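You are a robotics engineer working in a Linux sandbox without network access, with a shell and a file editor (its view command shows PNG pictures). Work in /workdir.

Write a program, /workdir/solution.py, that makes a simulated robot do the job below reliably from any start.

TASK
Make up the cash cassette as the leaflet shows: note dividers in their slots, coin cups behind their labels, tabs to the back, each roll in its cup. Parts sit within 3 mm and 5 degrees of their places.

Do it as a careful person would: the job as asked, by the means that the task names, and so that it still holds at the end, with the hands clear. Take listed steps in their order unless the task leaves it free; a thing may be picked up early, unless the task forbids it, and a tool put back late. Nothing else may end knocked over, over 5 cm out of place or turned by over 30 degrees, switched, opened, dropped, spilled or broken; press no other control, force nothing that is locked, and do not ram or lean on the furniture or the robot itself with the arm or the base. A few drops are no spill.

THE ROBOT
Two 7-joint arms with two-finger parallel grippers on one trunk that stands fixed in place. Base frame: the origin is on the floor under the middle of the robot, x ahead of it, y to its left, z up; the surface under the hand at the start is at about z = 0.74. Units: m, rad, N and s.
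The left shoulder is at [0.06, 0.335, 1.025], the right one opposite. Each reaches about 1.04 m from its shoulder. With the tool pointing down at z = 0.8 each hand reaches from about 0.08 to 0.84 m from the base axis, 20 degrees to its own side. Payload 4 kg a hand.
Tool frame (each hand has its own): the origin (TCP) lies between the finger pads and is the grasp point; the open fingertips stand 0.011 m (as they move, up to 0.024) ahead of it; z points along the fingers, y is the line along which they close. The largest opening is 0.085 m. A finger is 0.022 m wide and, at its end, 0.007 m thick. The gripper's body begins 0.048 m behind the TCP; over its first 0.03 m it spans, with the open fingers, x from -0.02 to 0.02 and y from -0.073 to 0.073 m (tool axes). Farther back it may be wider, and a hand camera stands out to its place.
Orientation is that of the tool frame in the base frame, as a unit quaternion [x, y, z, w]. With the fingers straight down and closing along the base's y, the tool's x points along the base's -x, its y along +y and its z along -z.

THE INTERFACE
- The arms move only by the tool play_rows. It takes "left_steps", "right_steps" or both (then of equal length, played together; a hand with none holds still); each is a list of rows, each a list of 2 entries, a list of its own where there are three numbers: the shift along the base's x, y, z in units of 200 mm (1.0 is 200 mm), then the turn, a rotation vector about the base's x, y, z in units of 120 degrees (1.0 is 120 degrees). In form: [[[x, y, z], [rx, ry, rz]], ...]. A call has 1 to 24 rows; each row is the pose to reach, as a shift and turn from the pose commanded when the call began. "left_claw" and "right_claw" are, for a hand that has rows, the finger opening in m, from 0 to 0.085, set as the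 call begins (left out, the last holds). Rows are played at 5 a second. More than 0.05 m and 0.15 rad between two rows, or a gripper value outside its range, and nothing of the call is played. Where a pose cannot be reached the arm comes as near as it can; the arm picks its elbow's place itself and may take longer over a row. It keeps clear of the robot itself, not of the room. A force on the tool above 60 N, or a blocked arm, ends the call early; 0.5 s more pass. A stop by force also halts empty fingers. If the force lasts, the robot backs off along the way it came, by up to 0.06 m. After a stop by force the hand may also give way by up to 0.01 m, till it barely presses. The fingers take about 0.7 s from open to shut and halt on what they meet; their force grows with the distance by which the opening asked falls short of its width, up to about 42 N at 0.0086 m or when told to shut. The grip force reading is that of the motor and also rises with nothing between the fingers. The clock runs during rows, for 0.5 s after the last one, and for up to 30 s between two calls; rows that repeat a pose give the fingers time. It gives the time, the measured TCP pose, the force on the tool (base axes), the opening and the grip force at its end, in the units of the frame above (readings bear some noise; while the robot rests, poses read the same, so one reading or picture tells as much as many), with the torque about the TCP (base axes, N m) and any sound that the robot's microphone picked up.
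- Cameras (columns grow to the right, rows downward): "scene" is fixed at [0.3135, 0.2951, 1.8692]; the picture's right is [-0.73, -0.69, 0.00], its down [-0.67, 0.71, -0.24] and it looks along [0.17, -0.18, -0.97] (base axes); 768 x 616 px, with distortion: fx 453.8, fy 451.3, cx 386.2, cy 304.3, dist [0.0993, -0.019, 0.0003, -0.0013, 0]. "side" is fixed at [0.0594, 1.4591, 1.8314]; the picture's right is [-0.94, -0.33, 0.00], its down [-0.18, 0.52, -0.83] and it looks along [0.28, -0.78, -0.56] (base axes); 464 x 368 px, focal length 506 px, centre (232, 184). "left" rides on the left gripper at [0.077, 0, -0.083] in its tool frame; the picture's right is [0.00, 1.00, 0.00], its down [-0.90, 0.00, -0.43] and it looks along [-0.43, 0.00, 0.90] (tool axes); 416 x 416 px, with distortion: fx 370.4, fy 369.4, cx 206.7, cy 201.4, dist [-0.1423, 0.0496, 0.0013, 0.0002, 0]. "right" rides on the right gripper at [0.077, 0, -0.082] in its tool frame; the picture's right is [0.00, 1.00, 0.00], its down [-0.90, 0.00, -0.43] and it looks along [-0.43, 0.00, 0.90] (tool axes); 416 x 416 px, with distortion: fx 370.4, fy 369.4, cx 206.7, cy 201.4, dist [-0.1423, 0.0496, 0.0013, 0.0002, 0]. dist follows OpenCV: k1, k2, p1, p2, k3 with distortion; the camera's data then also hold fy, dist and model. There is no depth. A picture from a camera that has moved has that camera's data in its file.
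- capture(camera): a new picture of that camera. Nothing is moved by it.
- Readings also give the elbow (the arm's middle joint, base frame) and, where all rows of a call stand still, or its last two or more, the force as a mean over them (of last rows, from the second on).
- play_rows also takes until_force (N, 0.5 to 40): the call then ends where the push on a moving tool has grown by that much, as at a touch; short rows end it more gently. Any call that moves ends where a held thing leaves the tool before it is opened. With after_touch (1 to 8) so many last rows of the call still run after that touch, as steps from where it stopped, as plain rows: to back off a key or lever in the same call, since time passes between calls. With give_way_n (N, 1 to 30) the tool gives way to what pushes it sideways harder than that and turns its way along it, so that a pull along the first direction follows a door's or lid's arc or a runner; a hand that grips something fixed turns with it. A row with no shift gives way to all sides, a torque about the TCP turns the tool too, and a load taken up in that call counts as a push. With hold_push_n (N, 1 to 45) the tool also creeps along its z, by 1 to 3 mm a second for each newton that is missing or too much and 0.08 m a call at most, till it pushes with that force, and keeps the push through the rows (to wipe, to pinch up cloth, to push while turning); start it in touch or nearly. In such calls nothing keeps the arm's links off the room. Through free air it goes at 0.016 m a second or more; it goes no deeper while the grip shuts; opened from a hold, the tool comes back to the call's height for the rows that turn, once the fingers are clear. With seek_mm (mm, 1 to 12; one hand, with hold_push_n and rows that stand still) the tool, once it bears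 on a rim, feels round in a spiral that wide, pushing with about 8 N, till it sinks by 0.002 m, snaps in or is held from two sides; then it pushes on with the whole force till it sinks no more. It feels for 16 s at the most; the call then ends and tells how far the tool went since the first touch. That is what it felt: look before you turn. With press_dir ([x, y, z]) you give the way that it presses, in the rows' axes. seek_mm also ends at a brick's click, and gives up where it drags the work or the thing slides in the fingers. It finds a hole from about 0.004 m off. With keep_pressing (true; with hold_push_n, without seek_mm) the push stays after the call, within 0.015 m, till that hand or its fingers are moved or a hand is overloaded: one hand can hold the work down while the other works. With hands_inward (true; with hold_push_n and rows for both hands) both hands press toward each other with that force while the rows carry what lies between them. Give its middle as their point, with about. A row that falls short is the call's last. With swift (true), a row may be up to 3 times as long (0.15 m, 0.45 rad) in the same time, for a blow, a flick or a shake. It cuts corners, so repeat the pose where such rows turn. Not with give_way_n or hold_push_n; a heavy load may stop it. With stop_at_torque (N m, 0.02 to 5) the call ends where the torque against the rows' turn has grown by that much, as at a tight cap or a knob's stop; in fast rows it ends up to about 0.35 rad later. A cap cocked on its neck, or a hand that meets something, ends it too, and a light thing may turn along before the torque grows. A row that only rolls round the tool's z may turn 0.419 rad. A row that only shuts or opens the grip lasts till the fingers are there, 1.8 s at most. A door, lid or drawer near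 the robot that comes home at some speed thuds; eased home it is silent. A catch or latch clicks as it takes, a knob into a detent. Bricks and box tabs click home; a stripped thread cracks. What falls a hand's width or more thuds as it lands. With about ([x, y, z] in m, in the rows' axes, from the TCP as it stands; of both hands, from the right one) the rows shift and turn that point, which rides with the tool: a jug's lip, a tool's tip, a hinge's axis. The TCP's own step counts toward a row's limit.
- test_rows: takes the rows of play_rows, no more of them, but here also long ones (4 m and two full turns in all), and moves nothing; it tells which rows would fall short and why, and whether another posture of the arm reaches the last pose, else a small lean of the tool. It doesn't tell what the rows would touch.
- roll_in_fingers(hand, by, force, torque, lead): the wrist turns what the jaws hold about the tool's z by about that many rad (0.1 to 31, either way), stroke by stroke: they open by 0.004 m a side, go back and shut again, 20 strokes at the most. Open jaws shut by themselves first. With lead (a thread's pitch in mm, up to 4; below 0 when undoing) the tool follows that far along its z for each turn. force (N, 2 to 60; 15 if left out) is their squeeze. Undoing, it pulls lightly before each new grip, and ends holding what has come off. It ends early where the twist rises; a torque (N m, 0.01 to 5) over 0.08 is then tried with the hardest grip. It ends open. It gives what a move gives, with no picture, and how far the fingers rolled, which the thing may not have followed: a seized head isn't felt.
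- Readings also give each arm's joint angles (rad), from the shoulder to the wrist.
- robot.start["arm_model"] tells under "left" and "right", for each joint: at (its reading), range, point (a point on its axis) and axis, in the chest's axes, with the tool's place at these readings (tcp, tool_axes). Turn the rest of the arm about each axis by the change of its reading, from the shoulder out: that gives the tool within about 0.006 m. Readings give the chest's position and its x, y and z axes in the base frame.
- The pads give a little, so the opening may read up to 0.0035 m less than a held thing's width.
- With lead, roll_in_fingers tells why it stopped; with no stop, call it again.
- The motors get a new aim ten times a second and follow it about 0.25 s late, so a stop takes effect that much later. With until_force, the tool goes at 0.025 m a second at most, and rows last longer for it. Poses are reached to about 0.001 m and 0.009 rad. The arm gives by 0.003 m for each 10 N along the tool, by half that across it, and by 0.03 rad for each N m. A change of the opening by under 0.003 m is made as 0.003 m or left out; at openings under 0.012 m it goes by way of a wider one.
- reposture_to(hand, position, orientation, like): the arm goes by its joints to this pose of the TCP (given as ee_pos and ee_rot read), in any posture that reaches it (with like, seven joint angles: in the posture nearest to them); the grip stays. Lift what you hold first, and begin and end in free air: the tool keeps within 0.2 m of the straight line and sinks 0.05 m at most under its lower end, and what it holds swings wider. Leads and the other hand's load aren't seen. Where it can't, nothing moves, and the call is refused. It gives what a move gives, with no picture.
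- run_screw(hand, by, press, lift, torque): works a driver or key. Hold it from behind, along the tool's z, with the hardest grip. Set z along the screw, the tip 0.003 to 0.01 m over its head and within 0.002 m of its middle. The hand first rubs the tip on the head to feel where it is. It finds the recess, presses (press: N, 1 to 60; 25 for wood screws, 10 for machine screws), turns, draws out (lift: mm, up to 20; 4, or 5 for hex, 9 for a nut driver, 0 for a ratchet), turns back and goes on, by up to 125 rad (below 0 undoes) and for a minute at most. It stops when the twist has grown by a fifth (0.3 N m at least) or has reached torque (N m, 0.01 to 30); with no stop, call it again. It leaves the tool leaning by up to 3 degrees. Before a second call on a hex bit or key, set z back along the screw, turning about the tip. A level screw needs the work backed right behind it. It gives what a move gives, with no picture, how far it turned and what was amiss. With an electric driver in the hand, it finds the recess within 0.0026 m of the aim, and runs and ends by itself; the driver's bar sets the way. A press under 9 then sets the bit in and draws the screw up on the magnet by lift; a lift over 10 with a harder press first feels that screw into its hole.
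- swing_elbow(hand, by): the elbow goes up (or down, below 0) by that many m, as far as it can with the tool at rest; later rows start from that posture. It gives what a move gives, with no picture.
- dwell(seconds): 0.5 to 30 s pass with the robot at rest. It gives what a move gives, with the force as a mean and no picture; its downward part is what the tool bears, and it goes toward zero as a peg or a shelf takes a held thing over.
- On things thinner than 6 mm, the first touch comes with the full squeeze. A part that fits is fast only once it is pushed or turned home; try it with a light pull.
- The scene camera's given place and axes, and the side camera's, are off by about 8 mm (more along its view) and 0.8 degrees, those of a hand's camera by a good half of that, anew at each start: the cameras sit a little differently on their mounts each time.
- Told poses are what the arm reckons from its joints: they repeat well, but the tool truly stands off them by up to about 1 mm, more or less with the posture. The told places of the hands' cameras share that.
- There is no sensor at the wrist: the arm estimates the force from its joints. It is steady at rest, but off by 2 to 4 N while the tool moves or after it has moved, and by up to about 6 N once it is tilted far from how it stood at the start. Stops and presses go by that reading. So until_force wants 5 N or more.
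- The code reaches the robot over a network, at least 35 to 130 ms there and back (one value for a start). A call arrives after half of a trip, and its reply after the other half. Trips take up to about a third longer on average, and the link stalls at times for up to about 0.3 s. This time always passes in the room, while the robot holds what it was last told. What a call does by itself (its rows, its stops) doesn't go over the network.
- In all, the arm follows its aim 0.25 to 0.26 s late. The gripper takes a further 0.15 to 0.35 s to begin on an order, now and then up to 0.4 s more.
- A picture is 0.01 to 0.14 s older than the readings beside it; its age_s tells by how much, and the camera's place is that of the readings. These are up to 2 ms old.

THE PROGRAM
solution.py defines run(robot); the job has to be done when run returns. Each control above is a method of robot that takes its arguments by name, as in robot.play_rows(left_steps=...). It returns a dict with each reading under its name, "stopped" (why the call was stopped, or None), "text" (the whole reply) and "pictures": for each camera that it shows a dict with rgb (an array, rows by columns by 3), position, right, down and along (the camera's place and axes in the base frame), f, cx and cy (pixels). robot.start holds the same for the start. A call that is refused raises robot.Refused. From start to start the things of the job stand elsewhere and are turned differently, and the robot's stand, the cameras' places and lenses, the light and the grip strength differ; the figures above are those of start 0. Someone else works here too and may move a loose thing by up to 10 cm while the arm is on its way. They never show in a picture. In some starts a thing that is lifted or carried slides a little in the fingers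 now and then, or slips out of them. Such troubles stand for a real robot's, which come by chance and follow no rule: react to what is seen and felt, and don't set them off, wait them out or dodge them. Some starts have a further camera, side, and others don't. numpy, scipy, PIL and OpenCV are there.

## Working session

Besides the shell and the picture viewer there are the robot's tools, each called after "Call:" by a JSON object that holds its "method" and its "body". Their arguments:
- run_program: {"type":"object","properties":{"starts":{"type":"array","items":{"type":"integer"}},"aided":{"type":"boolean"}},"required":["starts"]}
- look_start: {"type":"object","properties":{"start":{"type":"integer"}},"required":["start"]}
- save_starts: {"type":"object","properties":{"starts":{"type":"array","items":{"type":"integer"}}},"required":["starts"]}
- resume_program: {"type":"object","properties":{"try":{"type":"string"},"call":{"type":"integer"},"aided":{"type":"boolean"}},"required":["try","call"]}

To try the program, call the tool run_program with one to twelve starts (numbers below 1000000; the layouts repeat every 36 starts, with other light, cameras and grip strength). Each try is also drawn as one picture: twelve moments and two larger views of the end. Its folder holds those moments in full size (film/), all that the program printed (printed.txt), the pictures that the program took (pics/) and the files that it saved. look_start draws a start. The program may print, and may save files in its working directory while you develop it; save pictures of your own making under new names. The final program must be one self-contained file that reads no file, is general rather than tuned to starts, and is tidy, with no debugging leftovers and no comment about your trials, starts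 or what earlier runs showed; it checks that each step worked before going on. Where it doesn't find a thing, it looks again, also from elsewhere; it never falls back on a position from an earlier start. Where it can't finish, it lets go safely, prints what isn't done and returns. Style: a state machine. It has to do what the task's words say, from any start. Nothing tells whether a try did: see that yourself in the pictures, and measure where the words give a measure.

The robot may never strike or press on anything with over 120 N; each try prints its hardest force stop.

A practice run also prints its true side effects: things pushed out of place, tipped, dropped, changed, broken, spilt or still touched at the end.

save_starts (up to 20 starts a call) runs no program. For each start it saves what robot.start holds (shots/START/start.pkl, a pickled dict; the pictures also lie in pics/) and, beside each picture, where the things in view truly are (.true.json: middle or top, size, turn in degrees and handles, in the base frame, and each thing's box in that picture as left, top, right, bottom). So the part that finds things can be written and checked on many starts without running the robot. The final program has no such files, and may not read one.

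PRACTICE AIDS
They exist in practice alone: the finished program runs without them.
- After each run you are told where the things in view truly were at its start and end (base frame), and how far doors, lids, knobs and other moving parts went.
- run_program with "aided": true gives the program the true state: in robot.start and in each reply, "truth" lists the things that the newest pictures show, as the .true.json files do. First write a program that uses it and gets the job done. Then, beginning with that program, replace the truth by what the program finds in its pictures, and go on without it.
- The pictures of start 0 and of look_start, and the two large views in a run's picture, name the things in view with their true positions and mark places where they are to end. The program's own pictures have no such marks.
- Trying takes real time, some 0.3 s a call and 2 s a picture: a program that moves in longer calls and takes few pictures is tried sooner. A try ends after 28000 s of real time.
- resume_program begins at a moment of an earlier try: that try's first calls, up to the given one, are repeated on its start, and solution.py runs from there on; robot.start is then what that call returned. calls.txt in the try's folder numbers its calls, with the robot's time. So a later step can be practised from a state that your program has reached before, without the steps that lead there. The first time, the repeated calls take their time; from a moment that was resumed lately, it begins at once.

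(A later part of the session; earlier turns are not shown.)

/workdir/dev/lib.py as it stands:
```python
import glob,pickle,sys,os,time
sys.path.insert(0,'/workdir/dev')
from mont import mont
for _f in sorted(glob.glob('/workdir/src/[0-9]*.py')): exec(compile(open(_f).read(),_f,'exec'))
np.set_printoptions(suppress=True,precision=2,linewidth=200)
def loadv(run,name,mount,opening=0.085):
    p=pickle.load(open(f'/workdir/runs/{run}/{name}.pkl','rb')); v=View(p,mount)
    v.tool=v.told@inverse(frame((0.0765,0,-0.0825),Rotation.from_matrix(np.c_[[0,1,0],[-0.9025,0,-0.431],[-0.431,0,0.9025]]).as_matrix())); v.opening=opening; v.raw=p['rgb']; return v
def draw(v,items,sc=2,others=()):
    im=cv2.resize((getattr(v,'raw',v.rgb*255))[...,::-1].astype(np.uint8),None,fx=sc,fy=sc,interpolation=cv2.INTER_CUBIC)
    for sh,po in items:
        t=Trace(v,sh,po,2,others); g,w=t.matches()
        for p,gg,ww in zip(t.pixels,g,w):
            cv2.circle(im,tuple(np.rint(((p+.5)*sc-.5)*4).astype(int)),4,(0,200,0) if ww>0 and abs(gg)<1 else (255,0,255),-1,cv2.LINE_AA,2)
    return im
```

```bash
cd /workdir && X='anchor|fit v' W=120 dev/lg 014_start24 '5 CT ROLL' '20 CT ROLL' | grep -v STOP | head -30;  X='anchor' W=120 dev/lg 014_start24 '1 CT ROLL try 2' '2 CT ROLL' | tail -8; grep '1 ct roll' runs/014_start24/log.txt | tail -3
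```

```text
5 CT ROLL try 1 #533 t1251
 plan>GRASP #536 r w22 tip[0 0 -6] z[0. 0. -1.] cost6.7
 fingers 0: w 21.7 f 21 F [1.4 -1.3 1.5]
 carry>ALIGN #543 F[2.2 0. -2.7] w21.7
 feel stop: off [0.1 -0.6 9.] F [2.9 -0.1 -3.4] w 21.7
 WEAK CASSETTE v190 q0.00 [4.3 0. 0. 0. 0. 0.]
 feel stop: off [-0.7 -0.4 7.3] F [1.7 -0.7 -2.2] w 21.7
 WEAK CASSETTE v191 q0.50 [4.6 -18.7 -0.7 -0.1 0.2 -0.2]
 WEAK CASSETTE v191 q0.28 [190.9 -254.1 -0.1 -0. 0. 76.3]
 WEAK CASSETTE v191 q0.18 [162.6 -289.9 0. -0. -0. 86.3]
 WEAK CASSETTE v191 q0.45 [4.7 19.3 -1. 0. -0.1 0.1]
 WEAK CASSETTE v191 q0.45 [4.9 -48.3 -0.6 0.2 -0. 0.5]
 feel stop: off [-0.1 0.7 7.1] F [1.7 0.5 -3.2] w 21.7
 feel stop: off [0.2 0.5 10.2] F [0.3 -1.3 -2.9] w 21.7
 lower>ALIGN #559 F[0.2 -0.6 -2.3] w21.7
 WEAK CASSETTE v194 q0.00 [1.9 0.3 0. 0. 0. 0.]
 feel stop: off [0.2 0.4 11.5] F [2.3 -0.2 -1.6] w 21.7
 WEAK CASSETTE v196 q0.00 [1.9 0.4 0. 0. 0. 0.]
 feel stop: off [0.2 -0.7 13.4] F [1.9 0.3 -4.1] w 21.7
 WEAK CASSETTE v198 q0.00 [3.6 0.3 0. 0. 0. -0.]
 feel stop: off [0.2 0.3 13.1] F [1.8 -1.2 -2.2] w 21.7
 WEAK CASSETTE v199 q0.29 [159.6 -250.5 -0.3 0.1 -0. 63.3]
 WEAK CASSETTE v199 q0.13 [168.7 -288.3 -0.3 -0. 0. 88.9]
 WEAK CASSETTE v199 q0.35 [194.3 -273.2 -0.4 -0.1 0. 54.9]
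 WEAK CASSETTE v199 q0.25 [154.7 -261.2 0.1 -0.1 0. 51.6]
 WEAK CASSETTE v199 q0.37 [226.4 -294.6 0. -0. -0. 53.8]
 WEAK CASSETTE v200 q0.00 [3.3 0.3 0. 0. 0. -0.1]
 feel stop: off [0.4 -0.3 11.6] F [1.6 -1.6 -3.7] w 21.7
 feel stop: off [0.4 -0.5 14.4] F [1.2 -0.9 -3.1] w 21.7
 lower>ALIGN #575 F[1.4 -1.5 -2.1] w21.7
 fit v156 q0.68 s0.55 tint0.43 d [3.4 0.4 7.5 -0. 10.9 -0.7] err[2.4 0.9 7.7] yaw-1 tilt89
 fit v156 q0.68 s0.47 tint0.60 d [5.1 0.5 11.9 -0.2 19.6 -0.8] err[4.1 0.9 12.1] yaw-1 tilt89
 fit v158 q0.77 s0.59 tint0.39 d [9.9 -0.7 -5.6 -0.1 -8.6 0.9] err[9.1 0.8 7.8] yaw-2 tilt109
 fit v160 q0.62 s0.72 tint0.48 d [9.8 0.5 0. -0. -3.8 0.1] err[19.5 0.3 6.6] yaw-1 tilt101
 fit v160 q0.69 s0.64 tint0.43 d [-11.9 0.5 -3.6 -0. -6.7 0.] err[-2.2 0.3 2.9] yaw-1 tilt101
 lower>CHECK #461 F[2.8 -0.2 -1.5] w26.0
 fit v162 q0.65 s1.00 tint0.53 d [1.1 -0.7 0.9 -0. -0. -0.6] err[-6.5 0.4 1.4] yaw0 tilt90
 check>CHOOSE #464 off 0.0 mm 0.6 deg
      1 ct roll err[0.4 1.  0. ] yaw-0 tilt90
   survey v149 1 ct roll stray [-100. -358.   19.] up[ 0. -0.  1.] q0.86 err[-0.2  0.8  0.8]
```

```bash
cd /workdir/dev && python3 rv.py 014_start24 4 1 155 156 158 162 188r 189r 190r 191r; cp ../view/a.png ../view/b1.png; python3 fs.py 014 4 1 2:23:1 9:39:1 9:44:1 25:41:1; cp ../view/a.png ../view/b2.png; python3 -c "
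import cv2,numpy as np
cv2.imwrite('../view/a.png',np.vstack([cv2.imread('../view/b%d.png'%i) for i in (1,2)]))"; sed -n '/5 CT ROLL try 1/,$p' ../runs/014_start24/log.txt | head -14 | tr -s ' ' | cut -c1-130
```

```text
5 CT ROLL try 1 #533 t1251
 fit v183 q0.92 s1.00 tint1.00 d [ 0.2 -0.5 0. 0. 0. -0. ] err[-0.5 0.5 -0.4] yaw-0 tilt90
 find>PLAN #536 cpu0.2 
 plan>GRASP #536 cpu0.1 r w22 tip[ 0 0 -6] z[ 0. 0. -1.] cost6.7
 fingers 0: w 21.7 f 21 F [ 1.4 -1.3 1.5]
 grasp>CARRY #540 cpu0.1 
 carry>ALIGN #543 cpu0.1 F[ 2.2 0. -2.7] w21.7
 anchor v185 q0.81 [ 1.9 0.4 0.6 -0.1 -0.1 0. ]
 anchor v186 q0.69 [-2.1 0.7 0.2 0. -0. 0. ]
 fit v186 q0.65 s0.66 tint1.00 d [ 0.1 -0.5 2. -0. -0.9 0. ] err[-1. 0.9 1.2] yaw0 tilt90
 fit v186 q0.69 s0.75 tint0.72 d [15.6 -1.6 11.3 -0. 1.4 -0.8] err[14.6 -0.2 10.5] yaw-1 tilt90
 anchor v187 q0.83 [ 1.8 0.4 0.6 -0.1 -0.1 0. ]
 anchor v188 q0.66 [-2.1 3.7 -0. -0. 0. 0.1]
 fit v188 q0.63 s0.71 tint0.92 d [5.2 1.2 0.5 0. 5.6 1. ] err[20. 0.5 12.2] yaw-0 tilt92
```

View /workdir/view/a.png

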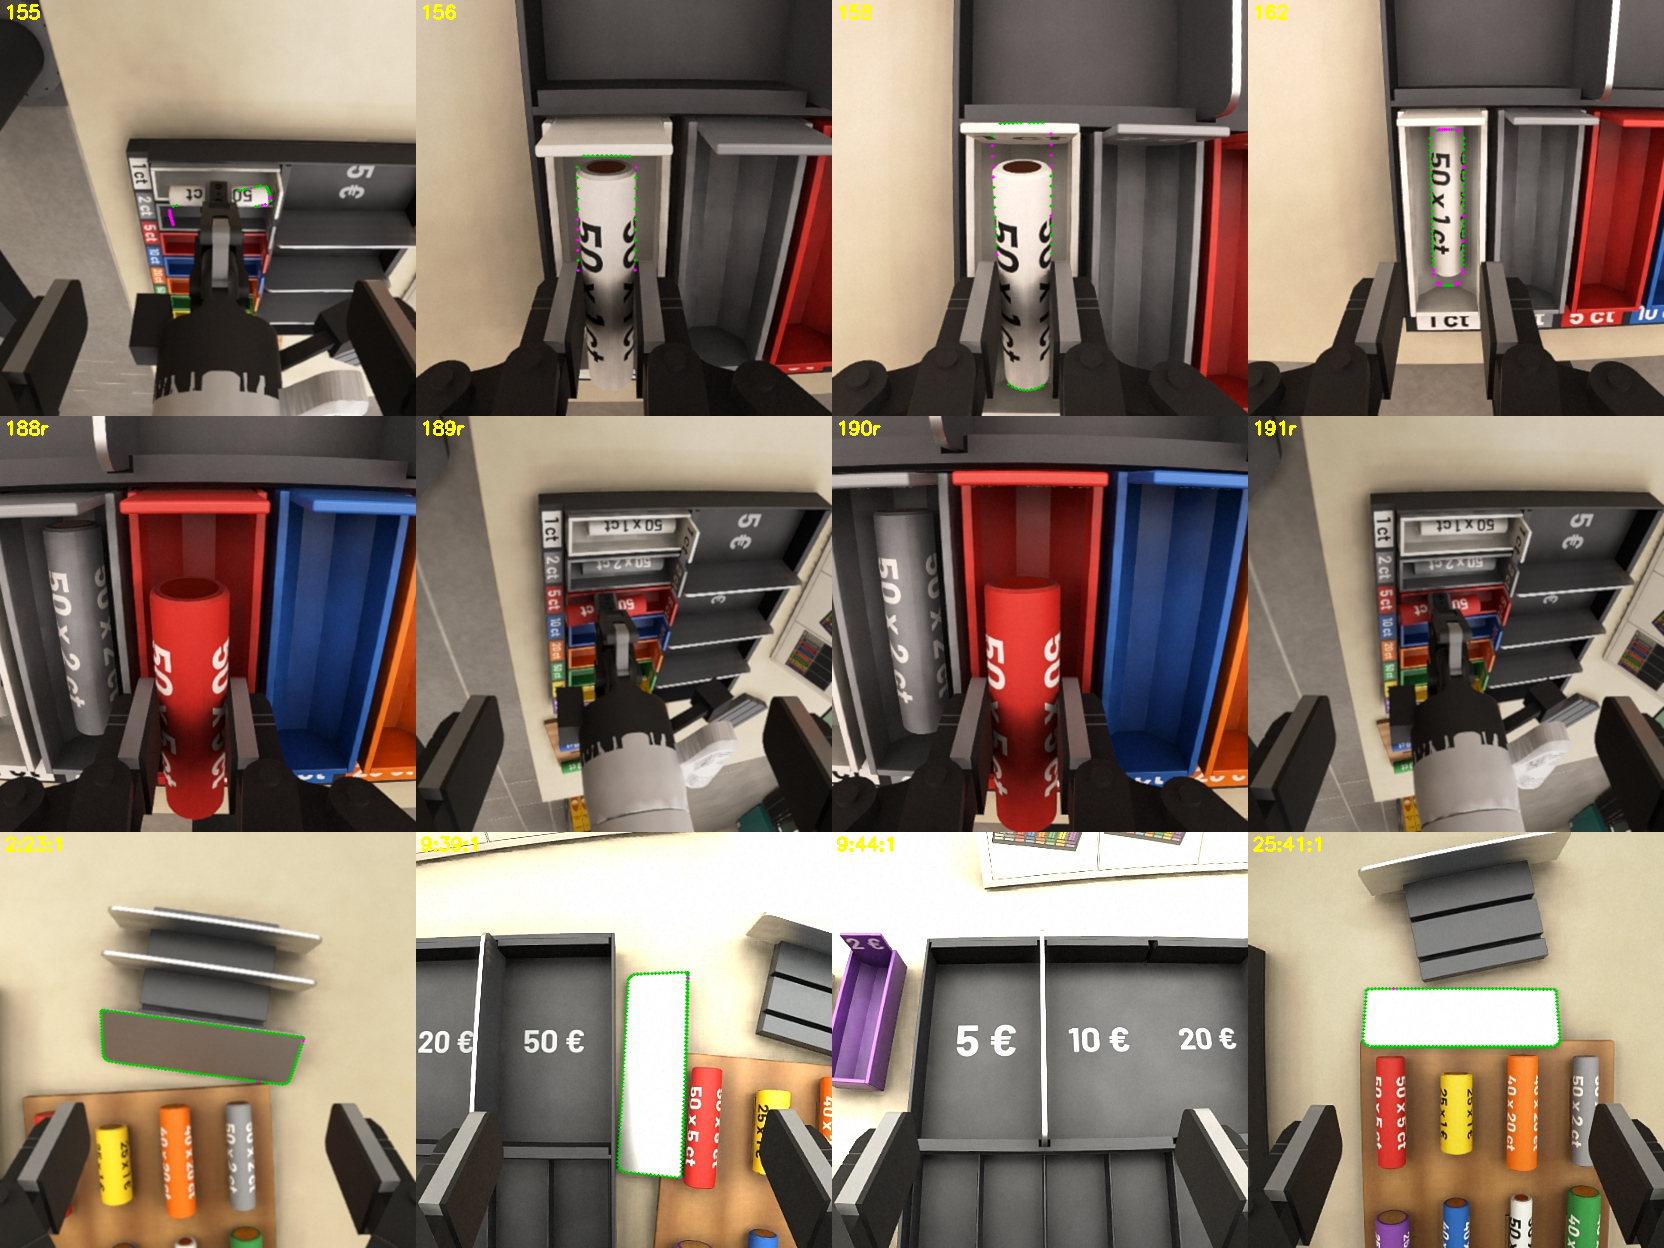

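```bash
cd /workdir; ls; wc -l src/*; cat dev/build.sh; ls runs | tail -20
```

```text
dev
log.txt
pics
runs
shots
solution.py
src
start0
view
   137 src/10_geometry.py
   160 src/20_shapes.py
   403 src/30_vision.py
   154 src/40_arm.py
   259 src/50_things.py
   254 src/60_scene.py
   294 src/70_planning.py
   445 src/80_job.py
  2106 total
#!/bin/bash
cd /workdir; cat src/[0-9]*.py > solution.py
if [ "$1" != final ]; then python3 - "$1" <<'PY'
import sys
h=open('/workdir/dev/hook.py').read()
open('/workdir/solution.py','a').write(h.replace('#EXTRA',open(sys.argv[1]).read() if sys.argv[1] else ''))
PY
fi
python3 -c "import runpy; runpy.run_path('/workdir/solution.py')" && wc -l solution.py
010_start21
010_start22
010_start4
010_start7
010_start9
011_start1
012_start1
013_start1
014_start17
014_start18
014_start2
014_start24
014_start25
014_start26
014_start27
014_start28
014_start29
014_start30
014_start32
014_start9
```

```bash
cd /workdir; cat src/10* src/20*
```

```text
import itertools
from dataclasses import dataclass, replace
from enum import Enum, auto
from functools import cached_property

import cv2
import numpy as np
from scipy.optimize import least_squares, linear_sum_assignment, minimize
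from scipy.spatial.transform import Rotation

MM = 0.001
DEG = np.pi / 180
TABLE = 0.74
UP = np.array([0.0, 0.0, 1.0])


# ---------------------------------------------------------------- poses (4 x 4 matrices)

def frame(position=(0, 0, 0), axes=np.eye(3)):
    pose = np.eye(4)
    pose[:3, :3], pose[:3, 3] = axes, position
    return pose


def shift(x=0.0, y=0.0, z=0.0):
    return frame((x, y, z))


def turn(x=0.0, y=0.0, z=0.0):
    return frame(axes=Rotation.from_rotvec((x, y, z)).as_matrix())


def twist(six):
    """The pose made of a shift and a rotation vector."""
    return shift(*six[:3]) @ turn(*six[3:])


def untwist(pose):
    return np.r_[pose[:3, 3], Rotation.from_matrix(pose[:3, :3]).as_rotvec()]


def inverse(pose):
    return np.linalg.inv(pose)


def carry(pose, points):
    return np.asarray(points) @ pose[:3, :3].T + pose[:3, 3]


def heading(pose):
    return np.arctan2(pose[1, 0], pose[0, 0])


def wrap(angle, period=2 * np.pi):
    return (angle + period / 2) % period - period / 2


def unit(vectors):
    return vectors / np.maximum(np.linalg.norm(vectors, axis=-1, keepdims=True), 1e-12)


def apart(a, b):
    """Distance and angle between two poses."""
    six = untwist(inverse(a) @ b)
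    return np.linalg.norm(six[:3]), np.linalg.norm(six[3:])


def near(a, b, distance, angle):
    return np.all(np.less(apart(a, b), (distance, angle)))


def distinct(poses, count, distance, angle):
    """The first so many of the poses that aren't near an earlier one."""
    chosen = []
    for pose in poses:
        if len(chosen) == count:
            break
        if not any(near(pose, other, distance, angle) for other in chosen):
            chosen.append(pose)
    return chosen


def box(x0, x1, y0, y1, z0, z1):
    """A box, given in mm, as its low and its high corner in m."""
    return np.sort(np.array([[x0, y0, z0], [x1, y1, z1]]) * MM, axis=0)


def corners(solid):
    return np.array(list(itertools.product(*solid.T)))


def inside(points, boxes, margin=0.0):
    points = np.asarray(points)[:, None]
    return ((points > boxes[:, 0] - margin) & (points < boxes[:, 1] + margin)).all(2).any(1)


def hidden(points, eye, boxes, margin=0.0):
    """Which of the points have one of the boxes between them and the eye."""
    way = eye - points
    way = np.where(np.abs(way) < 1e-9, 1e-9, way)[:, None]
    low = (boxes[:, 0] - margin - points[:, None]) / way
    high = (boxes[:, 1] + margin - points[:, None]) / way
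    enter = np.maximum(np.minimum(low, high).max(2), 0)
    leave = np.minimum(np.maximum(low, high).min(2), 1)
    return (enter < leave).any(1)


def raised(pose, height):
    return shift(z=height) @ pose


def lean(pose):
    """The rotation vector by which the pose's z leans from the upright."""
    return unit(np.cross(UP, pose[:3, 2])) * np.arccos(np.clip(pose[2, 2], -1, 1))


def levelled(pose):
    return frame(pose[:3, 3]) @ turn(*-lean(pose)) @ frame(axes=pose[:3, :3])


class Bulk:
    """Sets of boxes, each set at its pose."""

    def __init__(self, parts):
        self.middles = np.vstack([carry(pose, boxes.mean(1)) for boxes, pose in parts])
        self.halves = np.vstack([np.ptp(boxes, axis=1) / 2 for boxes, _ in parts])
        self.axes = np.vstack([np.tile(pose[:3, :3].T, (len(boxes), 1, 1)) for boxes, pose in parts])

    def room(self, boxes, pose, sweep=np.zeros(3), enough=10 * MM):
        """The least gap to the boxes as they move from the pose by the sweep; below 0 they collide."""
        axes, halves = pose[:3, :3].T, np.ptp(boxes, axis=1) / 2
        between = self.middles[:, None] - carry(pose, boxes.mean(1)) - sweep / 2
        crossed = np.cross(self.axes[:, :, None], axes).reshape(-1, 9, 3)
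        normals = np.concatenate([self.axes, np.broadcast_to(axes, self.axes.shape), unit(crossed + 1e-9)], 1)
        reach = (np.abs(normals @ self.axes.transpose(0, 2, 1)) @ self.halves[:, :, None]
                 + np.abs(normals @ axes.T) @ halves.T + np.abs(normals @ sweep)[:, :, None] / 2)
        return min((np.abs(normals @ between.transpose(0, 2, 1)) - reach).max(1).min(), enough)


# ---------------------------------------------------------------- the shapes of the things

@dataclass
class Edges:
    """Points on edges, the way each edge runs and, where known, the way to its brighter side."""
    points: np.ndarray
    along: np.ndarray
    brighter: np.ndarray

    def __getitem__(self, keep):
        return Edges(self.points[keep], self.along[keep], self.brighter[keep])


def dotted(start, end, spacing, trim=1.5 * MM):
    length = np.linalg.norm(end - start)
    trim = min(trim, length / 4)
    count = max(int(np.ceil((length - 2 * trim) / spacing)), min(int(length / MM), 4))
    at = trim + (np.arange(count) + 0.5) / count * (length - 2 * trim)
    return start + np.outer(at / length, end - start)


def lattice(solid, counts):
    axes = [np.linspace(low, high, count + 2)[1:-1] for low, high, count in zip(*solid, counts)]
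    return np.array(list(itertools.product(*axes)))


class Solid:
    """A thing made of boxes, with bright rectangles printed on its top faces."""

    def __init__(self, boxes, prints=(), spacing=4 * MM, trim=1.5 * MM, lying_edges_only=False):
        self.boxes = np.array(boxes)
        self.bounds = np.array([self.boxes[:, 0].min(0), self.boxes[:, 1].max(0)])
        self.body = np.minimum(self.bounds, (np.inf, np.inf, np.median(self.boxes[:, 1, 2])))  # without a tab
        rows = []
        for solid in self.boxes:
            for start, end, first, second in self._box_edges(solid):
                if lying_edges_only and not second[2]:
                    continue
                for point in dotted(start, end, spacing, trim):
                    beside = [point + (first - second) * 2e-4, point + (second - first) * 2e-4]
                    if not inside(beside, self.boxes).any():
                        rows.append((point, unit(end - start), first, second, np.zeros(3)))
        for patch in prints:
            for start, end, first, second in self._box_edges(patch):
                if second[2] > 0:
                    rows += [(point, unit(end - start), UP, UP, -first)
                             for point in dotted(start, end, spacing)]
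        self.points, self.along, self.first, self.second, self.ink = np.swapaxes(rows, 0, 1)
        self.core = lattice(self.bounds, (7, 3, 1))
        self.core[:, 2] = np.median(self.boxes[:, :, 2].mean(1))

    @staticmethod
    def _box_edges(solid):
        for (a, b), i, j in itertools.product(((0, 1), (0, 2), (1, 2)), (0, 1), (0, 1)):
            ends = solid.copy()
            ends[:, a], ends[:, b] = solid[i, a], solid[j, b]
            yield ends[0], ends[1], np.eye(3)[a] * (2 * i - 1), np.eye(3)[b] * (2 * j - 1)

    def edges(self, eye, up, every=1):
        """The edges that show from the eye; of two faces, the one turned upward is the brighter."""
        sight = unit(eye - self.points)
        first, second = (self.first * sight).sum(1), (self.second * sight).sum(1)
        crease = (np.minimum(first, second) > 0.02) & ~self.ink.any(1)
        lit = (self.first - self.second) @ up
        toward = (self.first - self.second) * np.sign(lit)[:, None]
        shows = np.flatnonzero((np.maximum(first, second) > 0) & ~(crease & (np.abs(lit) < 0.3)))[::every]
        shows = shows[~hidden((self.points + (self.first + self.second) * 1e-4)[shows], eye, self.boxes)]
        return Edges(self.points, self.along, np.where(crease[:, None], toward, self.ink))[shows]


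class Plate(Solid):
    """An upright sheet whose upper corners are rounded."""

    def __init__(self, solid, radius):
        super().__init__([solid], spacing=3 * MM, trim=0.0)
        hubs = np.clip(self.points, solid[0] + (radius, 0, 0), solid[1] - (radius, 0, radius))
        out = unit(self.points - hubs)
        bent = np.abs(out[:, 0] * out[:, 2]) > 0
        self.points[bent] = (hubs + out * radius)[bent]
        for normals in (self.first, self.second):
            rim = bent & (normals[:, 1] == 0)
            normals[rim] = out[rim]
        self.along[bent] = np.cross(self.first, self.second)[bent]
        self.core = lattice(solid * (1, 1, 1.9), (7, 1, 3))  # its faces mirror, but its upper rim is always bright


class Cylinder:
    """A roll, lying along its own x."""

    def __init__(self, diameter, length):
        self.radius, self.length = diameter * MM / 2, length * MM
        self.bounds = self.body = np.outer([-1, 1], [self.length / 2, self.radius, self.radius])
        self.boxes = self.bounds[None]
        self.core = lattice(self.bounds * [1.15, 1, 1], (7, 3, 1))
        self.skin = (self.radius * self._spokes(np.arange(-120, 121, 6) * DEG + np.pi / 2)[:, None]
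                     + np.outer(np.arange(4 - length / 2, length / 2 - 4, 0.75), (MM, 0, 0)))

    @staticmethod
    def _spokes(angles):
        return np.c_[np.zeros(len(angles)), np.cos(angles), np.sin(angles)]

    def edges(self, eye, up, every=1):
        """Its outline from the eye, and that of the coin that shows in the wrapper's end."""
        axis = np.array([1.0, 0.0, 0.0])
        end = axis * self.length / 2
        facing = np.arctan2(eye[2], eye[1])
        half = np.arccos(min(self.radius / np.hypot(eye[1], eye[2]), 1))
        points, along = [], []
        for side in (-1, 1):
            flank = self.radius * self._spokes([facing + side * half])[0]
            points.append(dotted(flank - end, flank + end, 3 * MM))
            along.append(np.tile(axis, (len(points[-1]), 1)))
            middle = facing + np.pi * (side * eye[0] > self.length / 2)
            spokes = self._spokes(middle + np.arcsin(np.linspace(-0.8, 0.8, 11)))
            points.append(side * end + spokes * (self.radius - 0.6 * MM))
            along.append(np.cross(axis, spokes))
            if unit(eye - side * end)[0] * side > 0.2:
                spokes = self._spokes(np.arange(16) * np.pi / 8)
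                points.append(side * end + spokes * (self.radius - 2.3 * MM))
                along.append(np.cross(axis, spokes))
        points = np.vstack(points)
        return Edges(points, np.vstack(along), np.zeros_like(points))[::every]


# The cassette's x runs from its middle to its back, its y to its left; z = 0 is the table.
BAY_SIDES = (3.5 - np.arange(8)) * 44
SLOT_SIDES = (88, 0, -88)
BAY_MIDDLE, SLOT_MIDDLE = -71, 67.15
FLOOR, RIB, LEDGE, WALL = 7, 21.4, 22.7, 34.2
LABELS = [box(-147, -130.8, y - 19.15, y + 19.15, LEDGE, LEDGE) for y in BAY_SIDES]
COMB = [(-177.5, -91.75), (-84.25, -3.75), (3.75, 84.25), (91.75, 177.5)]
BAY_FLOORS = [box(-126.8, -15.3, y - 20.4, y + 20.4, FLOOR + 0.5, FLOOR + 0.5) for y in BAY_SIDES]
CASSETTE = Solid(
    [box(-149, -128.7, -180, 180, 0, LEDGE), box(-128.7, 145.3, -177.5, 177.5, 0, FLOOR),
     box(-128.7, 148.7, -180, -177.5, 3, WALL), box(-128.7, 148.7, 177.5, 180, 3, WALL),
     box(-13.6, -10.9, -177.5, 177.5, FLOOR, WALL), box(145.3, 148.7, -177.5, 177.5, 0, WALL)]
    + [box(x0, x1, y0, y1, FLOOR, WALL) for x0, x1 in ((-10.9, -5.9), (139.7, 145.3)) for y0, y1 in COMB]
    + [box(-128.7, -13.6, y - 0.65, y + 0.65, FLOOR, RIB) for y in BAY_SIDES[1:] + 22],
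    prints=LABELS + BAY_FLOORS, spacing=5 * MM, lying_edges_only=True)

# A cup's x points to its tab.
RIM, TAB = 30, 54
CUP = Solid([box(-55, 55, -20, -17.1, 1.8, RIM), box(-55, 55, 17.1, 20, 1.8, RIM),
             box(-55, -52.2, -17.1, 17.1, 0, RIM), box(52.3, 55, -17.1, 17.1, 0, TAB),
             box(-52.2, 52.3, -17.1, 17.1, 0, 3)], spacing=3 * MM)
DIVIDER = Plate(box(-77.4, 77.4, -1.45, 1.45, -24, 24), 6.5 * MM)
RACK = Solid([box(-50, 50, y0, y1, 0, 18.4) for y0, y1 in ((-48, -34), (-30, -2), (2, 30), (34, 48))])
RACK_SLOTS = [shift(0, y * MM, 29 * MM) for y in (-32, 0, 32)]
ROLLS = [Cylinder(*size) for size in ((16.7, 84), (19.2, 84), (21.7, 84), (20.2, 77.7),
                                      (22.7, 86.1), (24.7, 95.7), (23.7, 58.8), (26.2, 55.5))]

# The leaflet leans back on a stand. Its z runs up the sheet; it shows eight dark drawings on white paper.
LEAFLET = np.array([box(-6, 170, -216, 216, 0, 311)])
LEAFLET_LEAN = 30 * DEG
DRAWINGS = np.vstack([lattice(box(0, 0, y - 52, y + 52, z - 26, z + 26), (1, 5, 3))
                      for y in (-150, -50, 50, 150) for z in (68, 192)])
PAPER = np.vstack([lattice(box(0, 0, -215, 215, z, z), (1, 30, 1)) for z in (20, 114, 152, 238)]
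                  + [lattice(box(0, 0, y, y, 20, 260), (1, 1, 16)) for y in (-205, -100, 0, 100, 205)])
```

```bash
cd /workdir; cat src/30*
```

```text
# ---------------------------------------------------------------- pictures and model fitting

def tip_reach(opening):
    """How far the fingertips stand ahead of the TCP: the fingers swing on links."""
    link = 0.0571
    return 0.024 - link + np.sqrt(link ** 2 - (opening / 2 - 0.0063) ** 2)


def finger_boxes(opening):
    tip, half = tip_reach(opening) / MM, opening / 2 / MM
    return np.array([solid for s in (-1, 1) for solid in (
        box(-11, 11, s * half, s * (half + 7.5), tip - 38, tip),
        box(-8, 8, s * half, s * (half + 13.5), tip - 38, tip - 6),
        box(-14, 14, s * half, s * (half + 18), tip - 46, tip - 36),
        box(-19, 19, s * half, s * (half + 34), tip - 60, tip - 44),
        box(-19, 19, s * half, s * (half * 0.55 + 50), tip - 76, tip - 56))])


def direction_of(run):
    """Which of the 12 directions of the edge maps lies across an edge that runs this way."""
    return np.rint(np.arctan2(run[..., 0], -run[..., 1]) * 12 / np.pi).astype(int) % 12


class Mount:
    """How a camera truly sits, as a correction to its told pose, and what it makes of white."""

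    def __init__(self):
        self.error = np.eye(4)
        self.white = np.ones(3, np.float32)


class View:
    def __init__(self, picture, mount, tool, opening):
        self.told = frame(picture["position"], Rotation.from_matrix(
            np.c_[picture["right"], picture["down"], picture["along"]]).as_matrix())
        self.mount, self.covers, self.tints = mount, [], {}
        self.cover(finger_boxes(opening), tool)
        self.focal = np.array([picture["f"], picture.get("fy", picture["f"])])
        self.centre = np.array([picture["cx"], picture["cy"]])
        self.lens = np.asarray(picture.get("dist", np.zeros(5)))
        self.rgb = cv2.GaussianBlur(np.asarray(picture["rgb"], np.float32) / 255, (0, 0), 0.7)
        self.size = np.array(self.rgb.shape[1::-1])

    @property
    def pose(self):
        return self.told @ self.mount.error

    def cover(self, boxes, pose):
        """Note a part of the robot that stands in the picture."""
        self.covers.append((boxes, inverse(self.told) @ pose))

    def project(self, points):
        local = carry(inverse(self.pose), points)
        depth = np.maximum(local[..., 2], 1e-3)
        x, y = local[..., 0] / depth, local[..., 1] / depth
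        k1, k2, p1, p2, k3 = self.lens
        r = np.minimum(x * x + y * y, 2.0)
        gain = 1 + r * (k1 + r * (k2 + r * k3))
        bent = np.stack([x * gain + 2 * p1 * x * y + p2 * (r + 2 * x * x),
                         y * gain + 2 * p2 * x * y + p1 * (r + 2 * y * y)], -1)
        return bent * self.focal + self.centre

    def ground(self, pixel, height):
        """The point at that height which shows at the pixel."""
        bent = (np.asarray(pixel, float) - self.centre) / self.focal
        ray = self.pose[:3, :3] @ np.r_[cv2.undistortPoints(bent[None, None], np.eye(3), self.lens)[0, 0], 1]
        return self.pose[:3, 3] + ray * (height - self.pose[2, 3]) / min(ray[2], -0.2)

    @cached_property
    def hsv(self):
        """Hue, saturation and brightness, free of the cast and with the table's brightness near 1."""
        return cv2.cvtColor(cv2.GaussianBlur(self.rgb, (0, 0), 1) / self.mount.white, cv2.COLOR_RGB2HSV)

    def tint(self, colour):
        """How like the colour each pixel is, as one layer."""
        if colour not in self.tints:
            self.tints[colour] = colour.likeness(self.hsv).astype(np.float32)[None]
        return self.tints[colour]

    @cached_property
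    def edge_maps(self):
        """For each of 12 directions, how clear an edge lies across it near each pixel."""
        right, down = (cv2.Sobel(self.rgb, cv2.CV_32F, *order) / 8 for order in ((1, 0), (0, 1)))
        power = (right ** 2 + down ** 2).mean(2)
        maps = []
        for angle in np.arange(12) * np.pi / 12:
            part = ((right * np.cos(angle) + down * np.sin(angle)) ** 2).mean(2)
            level = (part / (part + 0.018 ** 2) * (part / (power + 1e-9)) ** 4).astype(np.float32)
            maps.append(cv2.GaussianBlur(cv2.dilate(level, np.ones((3, 3))), (0, 0), 1.3))
        return np.array(maps)

    @cached_property
    def segments(self):
        """The ends, in pixels, of the straight edges in the picture."""
        detector = cv2.createLineSegmentDetector(cv2.LSD_REFINE_STD, 1.0, 0.6, 1.0)
        found = [detector.detect((layer * 255).astype(np.uint8))[0] for layer in (self.rgb.max(2), self.rgb.min(2))]
        ends = np.vstack([np.zeros((0, 1, 4))] + [lines for lines in found if lines is not None]).reshape(-1, 2, 2)
        return ends[np.linalg.norm(ends[:, 0] - ends[:, 1], axis=1) > 24]

    def look_up(self, layers, layer, pixels):
        """The values at the pixels; outside the picture, 0."""
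        at = np.rint(pixels).astype(int)
        within = np.clip(at, 0, self.size - 1)
        return layers[layer, within[..., 1], within[..., 0]] * (at == within).all(-1)

    def edginess(self, points, along):
        """How clear an edge the picture has at each of the points, running that way."""
        pixels = self.project(points)
        return self.look_up(self.edge_maps, direction_of(self.project(points + along * MM) - pixels), pixels)

    def colours(self, pixels):
        grid = np.clip(pixels, -10, 3000).astype(np.float32).reshape(len(pixels), -1, 2)
        found = cv2.remap(self.rgb, grid, None, cv2.INTER_LINEAR, borderMode=cv2.BORDER_REPLICATE)
        return found.reshape(*pixels.shape[:-1], 3)

    def shows(self, points, others=()):
        """Which points lie in the picture, behind neither the robot nor one of the others."""
        pixels = self.project(points)
        seen = ((pixels > 4) & (pixels < self.size - 5)).all(1)
        covers = [(shape.boxes, pose, 0.8 * MM) for shape, pose in others]
        covers += [(boxes, self.told @ pose, 2 * MM) for boxes, pose in self.covers]
        for boxes, pose, margin in covers:
            back = inverse(pose)
            seen[seen] = ~hidden(carry(back, points[seen]), carry(back, self.pose[:3, 3]), boxes, margin)
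        return seen


class Trace:
    """A shape's edges laid into a view, and how strong an edge the picture has beside each."""
    STEP = 0.5

    def __init__(self, view, shape, pose, reach, others=()):
        edges = shape.edges(carry(inverse(pose), view.pose[:3, 3]), pose[2, :3])
        whole = max(len(edges.points), 1)
        edges = edges[view.shows(carry(pose, edges.points), others)]
        spots = carry(pose, edges.points)
        pixels = view.project(spots)
        moves = np.stack([(view.project(spots + axis * 1e-5) - pixels) / 1e-5 for axis in pose[:3, :3].T], 2)
        run = np.einsum("nij,nj->ni", moves, edges.along)
        keep = np.linalg.norm(run, axis=1) > 0.12 * np.linalg.norm(moves, axis=(1, 2))
        edges, moves, run, self.pixels = edges[keep], moves[keep], unit(run[keep]), pixels[keep]
        self.view, self.edges, self.share = view, edges, len(self.pixels) / whole
        self.normals = run[:, ::-1] * [1, -1]
        across = np.einsum("ni,nij->nj", self.normals, moves)
        self.slopes = np.c_[across, np.cross(edges.points, across)]
        away = np.outer(1 / carry(inverse(view.pose), spots[keep])[:, 2], view.pose[:3, 2] @ pose[:3, :3])
        self.recession = np.c_[away, np.cross(edges.points, away)]
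        self.offsets = np.arange(-np.ceil(reach), np.ceil(reach) + 0.1, self.STEP)
        self.strength = np.zeros((0, len(self.offsets)))
        if len(self.pixels):
            self.strength = self._strength(run, np.sign((across * edges.brighter).sum(1)))

    def _strength(self, run, sign):
        steps = np.r_[self.offsets[0] - self.STEP, self.offsets, self.offsets[-1] + self.STEP]
        line = self.pixels[:, None] + steps[:, None] * self.normals[:, None]
        colours = sum(self.view.colours(line + k * run[:, None]) for k in (-1.5, 0, 1.5)) / 3
        change = colours[:, 2:] - colours[:, :-2]
        return np.sqrt((change ** 2).mean(2)) * (change.sum(2) * sign[:, None] >= 0)

    def _peaks(self):
        """From 0 to 1, how clear the edge is at each offset (but the outermost) where there is one."""
        before, here, after = self.strength[:, :-2], self.strength[:, 1:-1], self.strength[:, 2:]
        return np.where((here > before) & (here >= after) & (here > 0.009), here / (here + 0.025), 0)

    def votes(self, twists, blur):
        """How well the edges would sit after each of these small changes of the pose."""
        if not len(self.pixels):
            return np.zeros(len(twists))
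        level = cv2.dilate(self._peaks().astype(np.float32), np.ones((1, 2 * int(blur / self.STEP) + 1)))
        level = cv2.GaussianBlur(level, (0, 1), blur / self.STEP)
        moves = self.slopes @ twists.T / (1 + self.recession @ twists.T)
        index = np.rint((moves - self.offsets[1]) / self.STEP).astype(np.intp)
        return np.take_along_axis(level, np.clip(index, 0, level.shape[1] - 1), 1).sum(0)

    def matches(self):
        """For each point the offset in pixels to the nearest clear edge, and a weight."""
        peaks = self._peaks()
        best = (peaks * np.exp(-(self.offsets[1:-1] / self.offsets[-1]) ** 2 * 1.5)).argmax(1)
        rows = np.arange(len(peaks))
        a, b, c = (self.strength[rows, best + k] for k in range(3))
        fine = np.clip(0.5 * (c - a) / np.maximum(2 * b - a - c, 1e-9), -1, 1)
        return self.offsets[best + 1] + fine * self.STEP, peaks[rows, best]


@dataclass
class Fit:
    pose: np.ndarray
    quality: float = 0.0   # the share of the edges in view that agree with the pictures
    clarity: float = 0.0   # the same, with faint edges counting less
    share: float = 0.0     # the share of the edges that is in view


FLAT = np.array([10 * MM, 10 * MM, 0, 0, 0, 10 * DEG])
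FREE = np.array([10 * MM, 10 * MM, 10 * MM, 10 * DEG, 10 * DEG, 10 * DEG])


def search(views, shape, pose, span, others=(), count=1, budget=8000):
    """The best distinct poses on a grid that spans so much, along and about the shape's own axes."""
    slopes = np.vstack([Trace(view, shape, pose, 1, others).slopes for view in views])
    if len(slopes) < 8:
        return [pose]
    sweep = np.percentile(np.abs(slopes), 90, axis=0) * span
    pitch = 1.0
    while np.prod(2 * np.ceil(sweep / pitch) + 1) > budget:
        pitch *= 1.1
    axes = [np.linspace(-s, s, 2 * int(np.ceil(w / pitch)) + 1) for s, w in zip(span, sweep)]
    twists = np.stack(np.meshgrid(*axes), -1).reshape(-1, 6)
    reach = min((np.abs(slopes) @ span).max() + 3, 120)
    votes = sum(Trace(view, shape, pose, reach, others).votes(twists, 0.45 * pitch) for view in views)
    found = []
    for _ in range(count):
        best = twists[votes.argmax()]
        found.append(pose @ twist(best))
        votes[(np.abs(twists - best) <= 0.3 * span).all(1)] = 0
    return found


def refine(views, shape, pose, slack, others=(), reaches=(4, 3, 2, 2)):
    """Draw the shape's edges onto those in the pictures; slack tells how freely the pose may move."""
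    start = pose
    for reach in reaches:
        traces = [Trace(view, shape, pose, reach, others) for view in views]
        slopes = np.vstack([trace.slopes for trace in traces])
        if len(slopes) < 8:
            return Fit(pose)
        leeway = np.maximum(np.linalg.norm(slopes[:, :3], axis=1) * 0.35 * MM, 1)
        slopes = slopes * slack
        gaps, weights = np.hstack([trace.matches() for trace in traces])
        gone = untwist(inverse(start) @ pose) / np.maximum(slack, 1e-9) * (slack > 0)
        step = np.zeros(6)
        for width in (reach, reach / 2, reach / 4, reach / 4):
            trust = weights / (1 + ((gaps - slopes @ step) / width / leeway) ** 2)
            step = np.linalg.solve(slopes.T @ (slopes * trust[:, None]) + 4 * np.eye(6),
                                   slopes.T @ (gaps * trust) - 4 * gone)
        pose = pose @ twist(step * slack)
    miss = np.abs(gaps - slopes @ step) / leeway
    return Fit(pose, np.mean((weights > 0) & (miss < 1)), np.mean(weights * np.exp(-miss ** 2 / 2)),
               max(trace.share for trace in traces))


def locate(views, shape, pose, span, others=(), slack=None, guesses=1, play=0.0):
    """The best fit within the span, and some play; of two that are nearly as good, the one nearer to the pose."""
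    slack = span + play if slack is None else slack
    starts = search(views, shape, pose, span, others, guesses) + [pose] * (guesses > 1)
    fits = [refine(views, shape, search(views, shape, start, np.maximum(span * 0.25, play), others)[0], slack, others)
            for start in starts]
    return max(fits, key=lambda fit: fit.clarity * (
        1 - 0.06 * np.linalg.norm(untwist(inverse(pose) @ fit.pose)[span > 0] / span[span > 0])))


def print_agreement(views, roll, pose, others):
    """From 0 to 1, how well the views agree on the lettering of a roll's wrapper."""
    skin, outward = carry(pose, roll.skin), unit(roll.skin * (0, 1, 1)) @ pose[:3, :3].T
    strokes = []
    for view in views:
        seen = view.shows(skin.reshape(-1, 3), others).reshape(skin.shape[:2])
        seen &= (outward * unit(view.pose[:3, 3] - skin)).sum(2) > 0.35
        shade = np.where(seen, view.colours(view.project(skin)).mean(2), np.nan)
        strokes.append(shade[:, 3:] - shade[:, :-3])

    def agreement(a, b):
        return np.nansum(a * b) / (np.sqrt(np.nansum(a * a + 0 * b) * np.nansum(b * b + 0 * a)) + 0.15)

    return np.mean([max(agreement(a, np.roll(b, offset, (0, 1))) for offset in itertools.product(range(-2, 3), repeat=2))
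                    for a, b in itertools.combinations(strokes, 2)])


def calibrate(views, poses):
    """Solve for the camera's mount and the cassette's pose from views of it from several sides."""
    mount, first = views[0].mount, poses[0]
    values = np.r_[untwist(mount.error), first[:2, 3], heading(first)]

    def place(values):
        return shift(*values[6:8], TABLE) @ turn(z=values[8])

    def misses(values):
        mount.error = twist(values[:6])
        rows = [values[:6] / [0.004, 0.004, 0.006, 0.008, 0.008, 0.008]]
        for trace, (gaps, weights) in found:
            pixels = trace.view.project(carry(place(values), trace.edges.points))
            rows.append((((pixels - trace.pixels) * trace.normals).sum(1) - gaps) * weights)
        return np.concatenate(rows)

    traces = [Trace(view, CASSETTE, pose, 2) for view, pose in zip(views, poses)]
    found = [(trace, trace.matches()) for trace in traces]
    values = least_squares(misses, values, loss="soft_l1", x_scale=0.01).x
    mount.error = twist(values[:6])
    return place(values)


@dataclass(frozen=True)
class Colour:
    """Ranges of hue (degrees), saturation and brightness."""
    hue: tuple = (0, 360)
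    vivid: tuple = (0.33, 1.0)
    shade: tuple = (0.15, 2.0)

    def likeness(self, hsv):
        ranges = np.array([self.hue, self.vivid, self.shade], np.float32)
        beyond = np.abs(wrap(hsv - ranges.mean(1), 360)) - np.ptp(ranges, axis=1) / 2
        return np.exp(-((np.maximum(beyond, 0) / (5, 0.08, 0.08)) ** 2).sum(-1))

    def share(self, view, points):
        """How much of what shows of these points has the colour."""
        columns, rows = np.rint(view.project(points[view.shows(points)])).astype(int).T
        return self.likeness(view.hsv[rows, columns]).mean() if len(rows) else 0.0


def candidates(view, shape, colour, stance, count, turns, known=(), tile=60):
    """Rough poses beside the known things at which the shape might show, in that stance."""
    tint = view.tint(colour)[0].copy()
    for other, pose in known:
        outline = view.project(carry(pose, np.vstack([corners(solid) for solid in other.boxes])))
        cv2.fillConvexPoly(tint, cv2.convexHull(np.clip(outline, -3000, 3000).astype(np.int32)), 0)
    layers = np.concatenate([view.edge_maps, tint[None]])
    found = []
    for top, left in itertools.product(range(0, view.size[1], tile), range(0, view.size[0], tile)):
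        rows, columns = np.nonzero(cv2.blur(tint[top:top + tile, left:left + tile], (9, 9))[::3, ::3] > 0.25)
        if not len(rows):
            continue
        pixels = np.c_[columns * 3 + left, rows * 3 + top]
        for angle in np.arange(turns) * 10 * DEG:
            pose = turn(z=angle) @ stance
            middle = carry(pose, shape.core).mean(0)
            anchor = view.ground(pixels.mean(0), middle[2])
            posed = shift(*(anchor - middle)) @ pose
            edges = shape.edges(carry(inverse(posed), view.pose[:3, 3]), posed[2, :3])
            edges = edges[::max(len(edges.points) // 50, 1)]
            marks = view.project(carry(posed, np.vstack([edges.points, shape.core])))
            n = len(edges.points)
            run = view.project(carry(posed, edges.points + edges.along * MM)) - marks[:n]
            values = view.look_up(layers, np.r_[direction_of(run), [12] * len(shape.core)],
                                  pixels[:, None] + marks - view.project(anchor))
            scores = values[:, :n].mean(1) * (0.3 + values[:, n:].mean(1))
            found.append((scores.max(), pixels[scores.argmax()], pose, middle))
    return distinct((shift(*(view.ground(pixel, middle[2]) - middle)) @ pose
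                     for _, pixel, pose, middle in sorted(found, key=lambda entry: -entry[0])), count, 12 * MM, 25 * DEG)


def lines_in_space(views, colour, longest, count=50):
    """Straight edges with the colour beside them on which the views agree, as frames whose x runs along them."""
    heights, steps = TABLE + np.arange(-2, 125, 1.5)[:, None] * MM, np.linspace(0.05, 0.95, 7)[:, None]
    found = []
    for view in views:
        for start, end in view.segments:
            pixels, aside = start + steps * (end - start), unit(end - start)[::-1] * (3, -3)
            if max(view.look_up(view.tint(colour), 0, pixels + side).mean() for side in (aside, -aside)) < 0.3:
                continue
            starts, ends = np.broadcast_arrays(view.ground(start, heights)[:, None], view.ground(end, heights))
            fits = np.linalg.norm(ends - starts, axis=2) < longest + 6 * MM
            starts, runs = starts[fits][:, None], (ends - starts)[fits][:, None]
            if not fits.any():
                continue
            scores = np.prod([other.edginess(starts + steps * runs, unit(runs)).mean(1) + 0.1
                              for other in views if other is not view], 0)
            best = scores.argmax()
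            way, length = unit(runs[best, 0]), np.linalg.norm(runs[best])
            way *= np.sign(way[0] + way[1] * 0.6)
            side = unit(np.cross(UP, way))
            found.append((scores[best] * np.sqrt(length), length,
                          frame(starts[best, 0] + runs[best, 0] / 2, np.c_[way, side, np.cross(way, side)])))
    found.sort(key=lambda entry: -entry[0])
    kept = distinct((line for _, _, line in found), count, 5 * MM, 4 * DEG)
    return [(line, length) for _, length, line in found if any(line is other for other in kept)]


def laid_on_lines(views, shape, colour, ridges):
    """Guesses, each a pose and shifts of it: one of the shape's long ridges is laid on each line and rolled."""
    longest = np.ptp(shape.bounds[:, 0])
    for line, length in lines_in_space(views, colour, longest):
        play = max(longest - length, 0) / 2
        slides = np.outer(np.linspace(-play, play, int(play / 0.002) + 1), line[:3, 0])
        for roll, ridge in itertools.product(np.arange(0, 360, 9) * DEG, ridges):
            pose = line @ turn(x=roll) @ inverse(ridge)
            if carry(pose, shape.core)[:, 2].min() > TABLE - 4 * MM:
                yield pose, slides


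def slid_along_sight(views, shape, colour):
    """Guesses for a roll: where one seems to lie level in a view, it may be nearer or farther, and pitched."""
    for view in views:
        for pose in candidates(view, shape, colour, shift(z=TABLE + 0.035), 10, 18):
            sight = unit(view.pose[:3, 3] - pose[:3, 3])
            for pitch in np.arange(-60, 61, 7.5) * DEG:
                pitched = pose @ turn(*unit(np.cross(sight @ pose[:3, :3], (1, 0, 0))) * pitch)
                yield pitched, np.array([(sight * nearer + pose[:3, 0] * along) * MM for nearer, along
                                         in itertools.product(range(-30, 46, 3), range(-15, 16, 3))])


def ranked_guesses(views, shape, colour, guesses):
    """The best pose of each guess, in the order of how well outline and colour agree with all the views."""
    found = []
    for pose, slides in guesses:
        edginess = likeness = 0
        for view in views:
            edges = shape.edges(carry(inverse(pose), view.pose[:3, 3]), pose[2, :3], 3)
            edginess += view.edginess(carry(pose, edges.points) + slides[:, None], edges.along @ pose[:3, :3].T).mean(1)
            likeness += view.look_up(view.tint(colour), 0, view.project(carry(pose, shape.core) + slides[:, None])).mean(1)
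        scores = edginess * (1 + likeness)
        found.append((scores.max(), frame(slides[scores.argmax()]) @ pose))
    return [pose for _, pose in sorted(found, key=lambda entry: -entry[0])]
```

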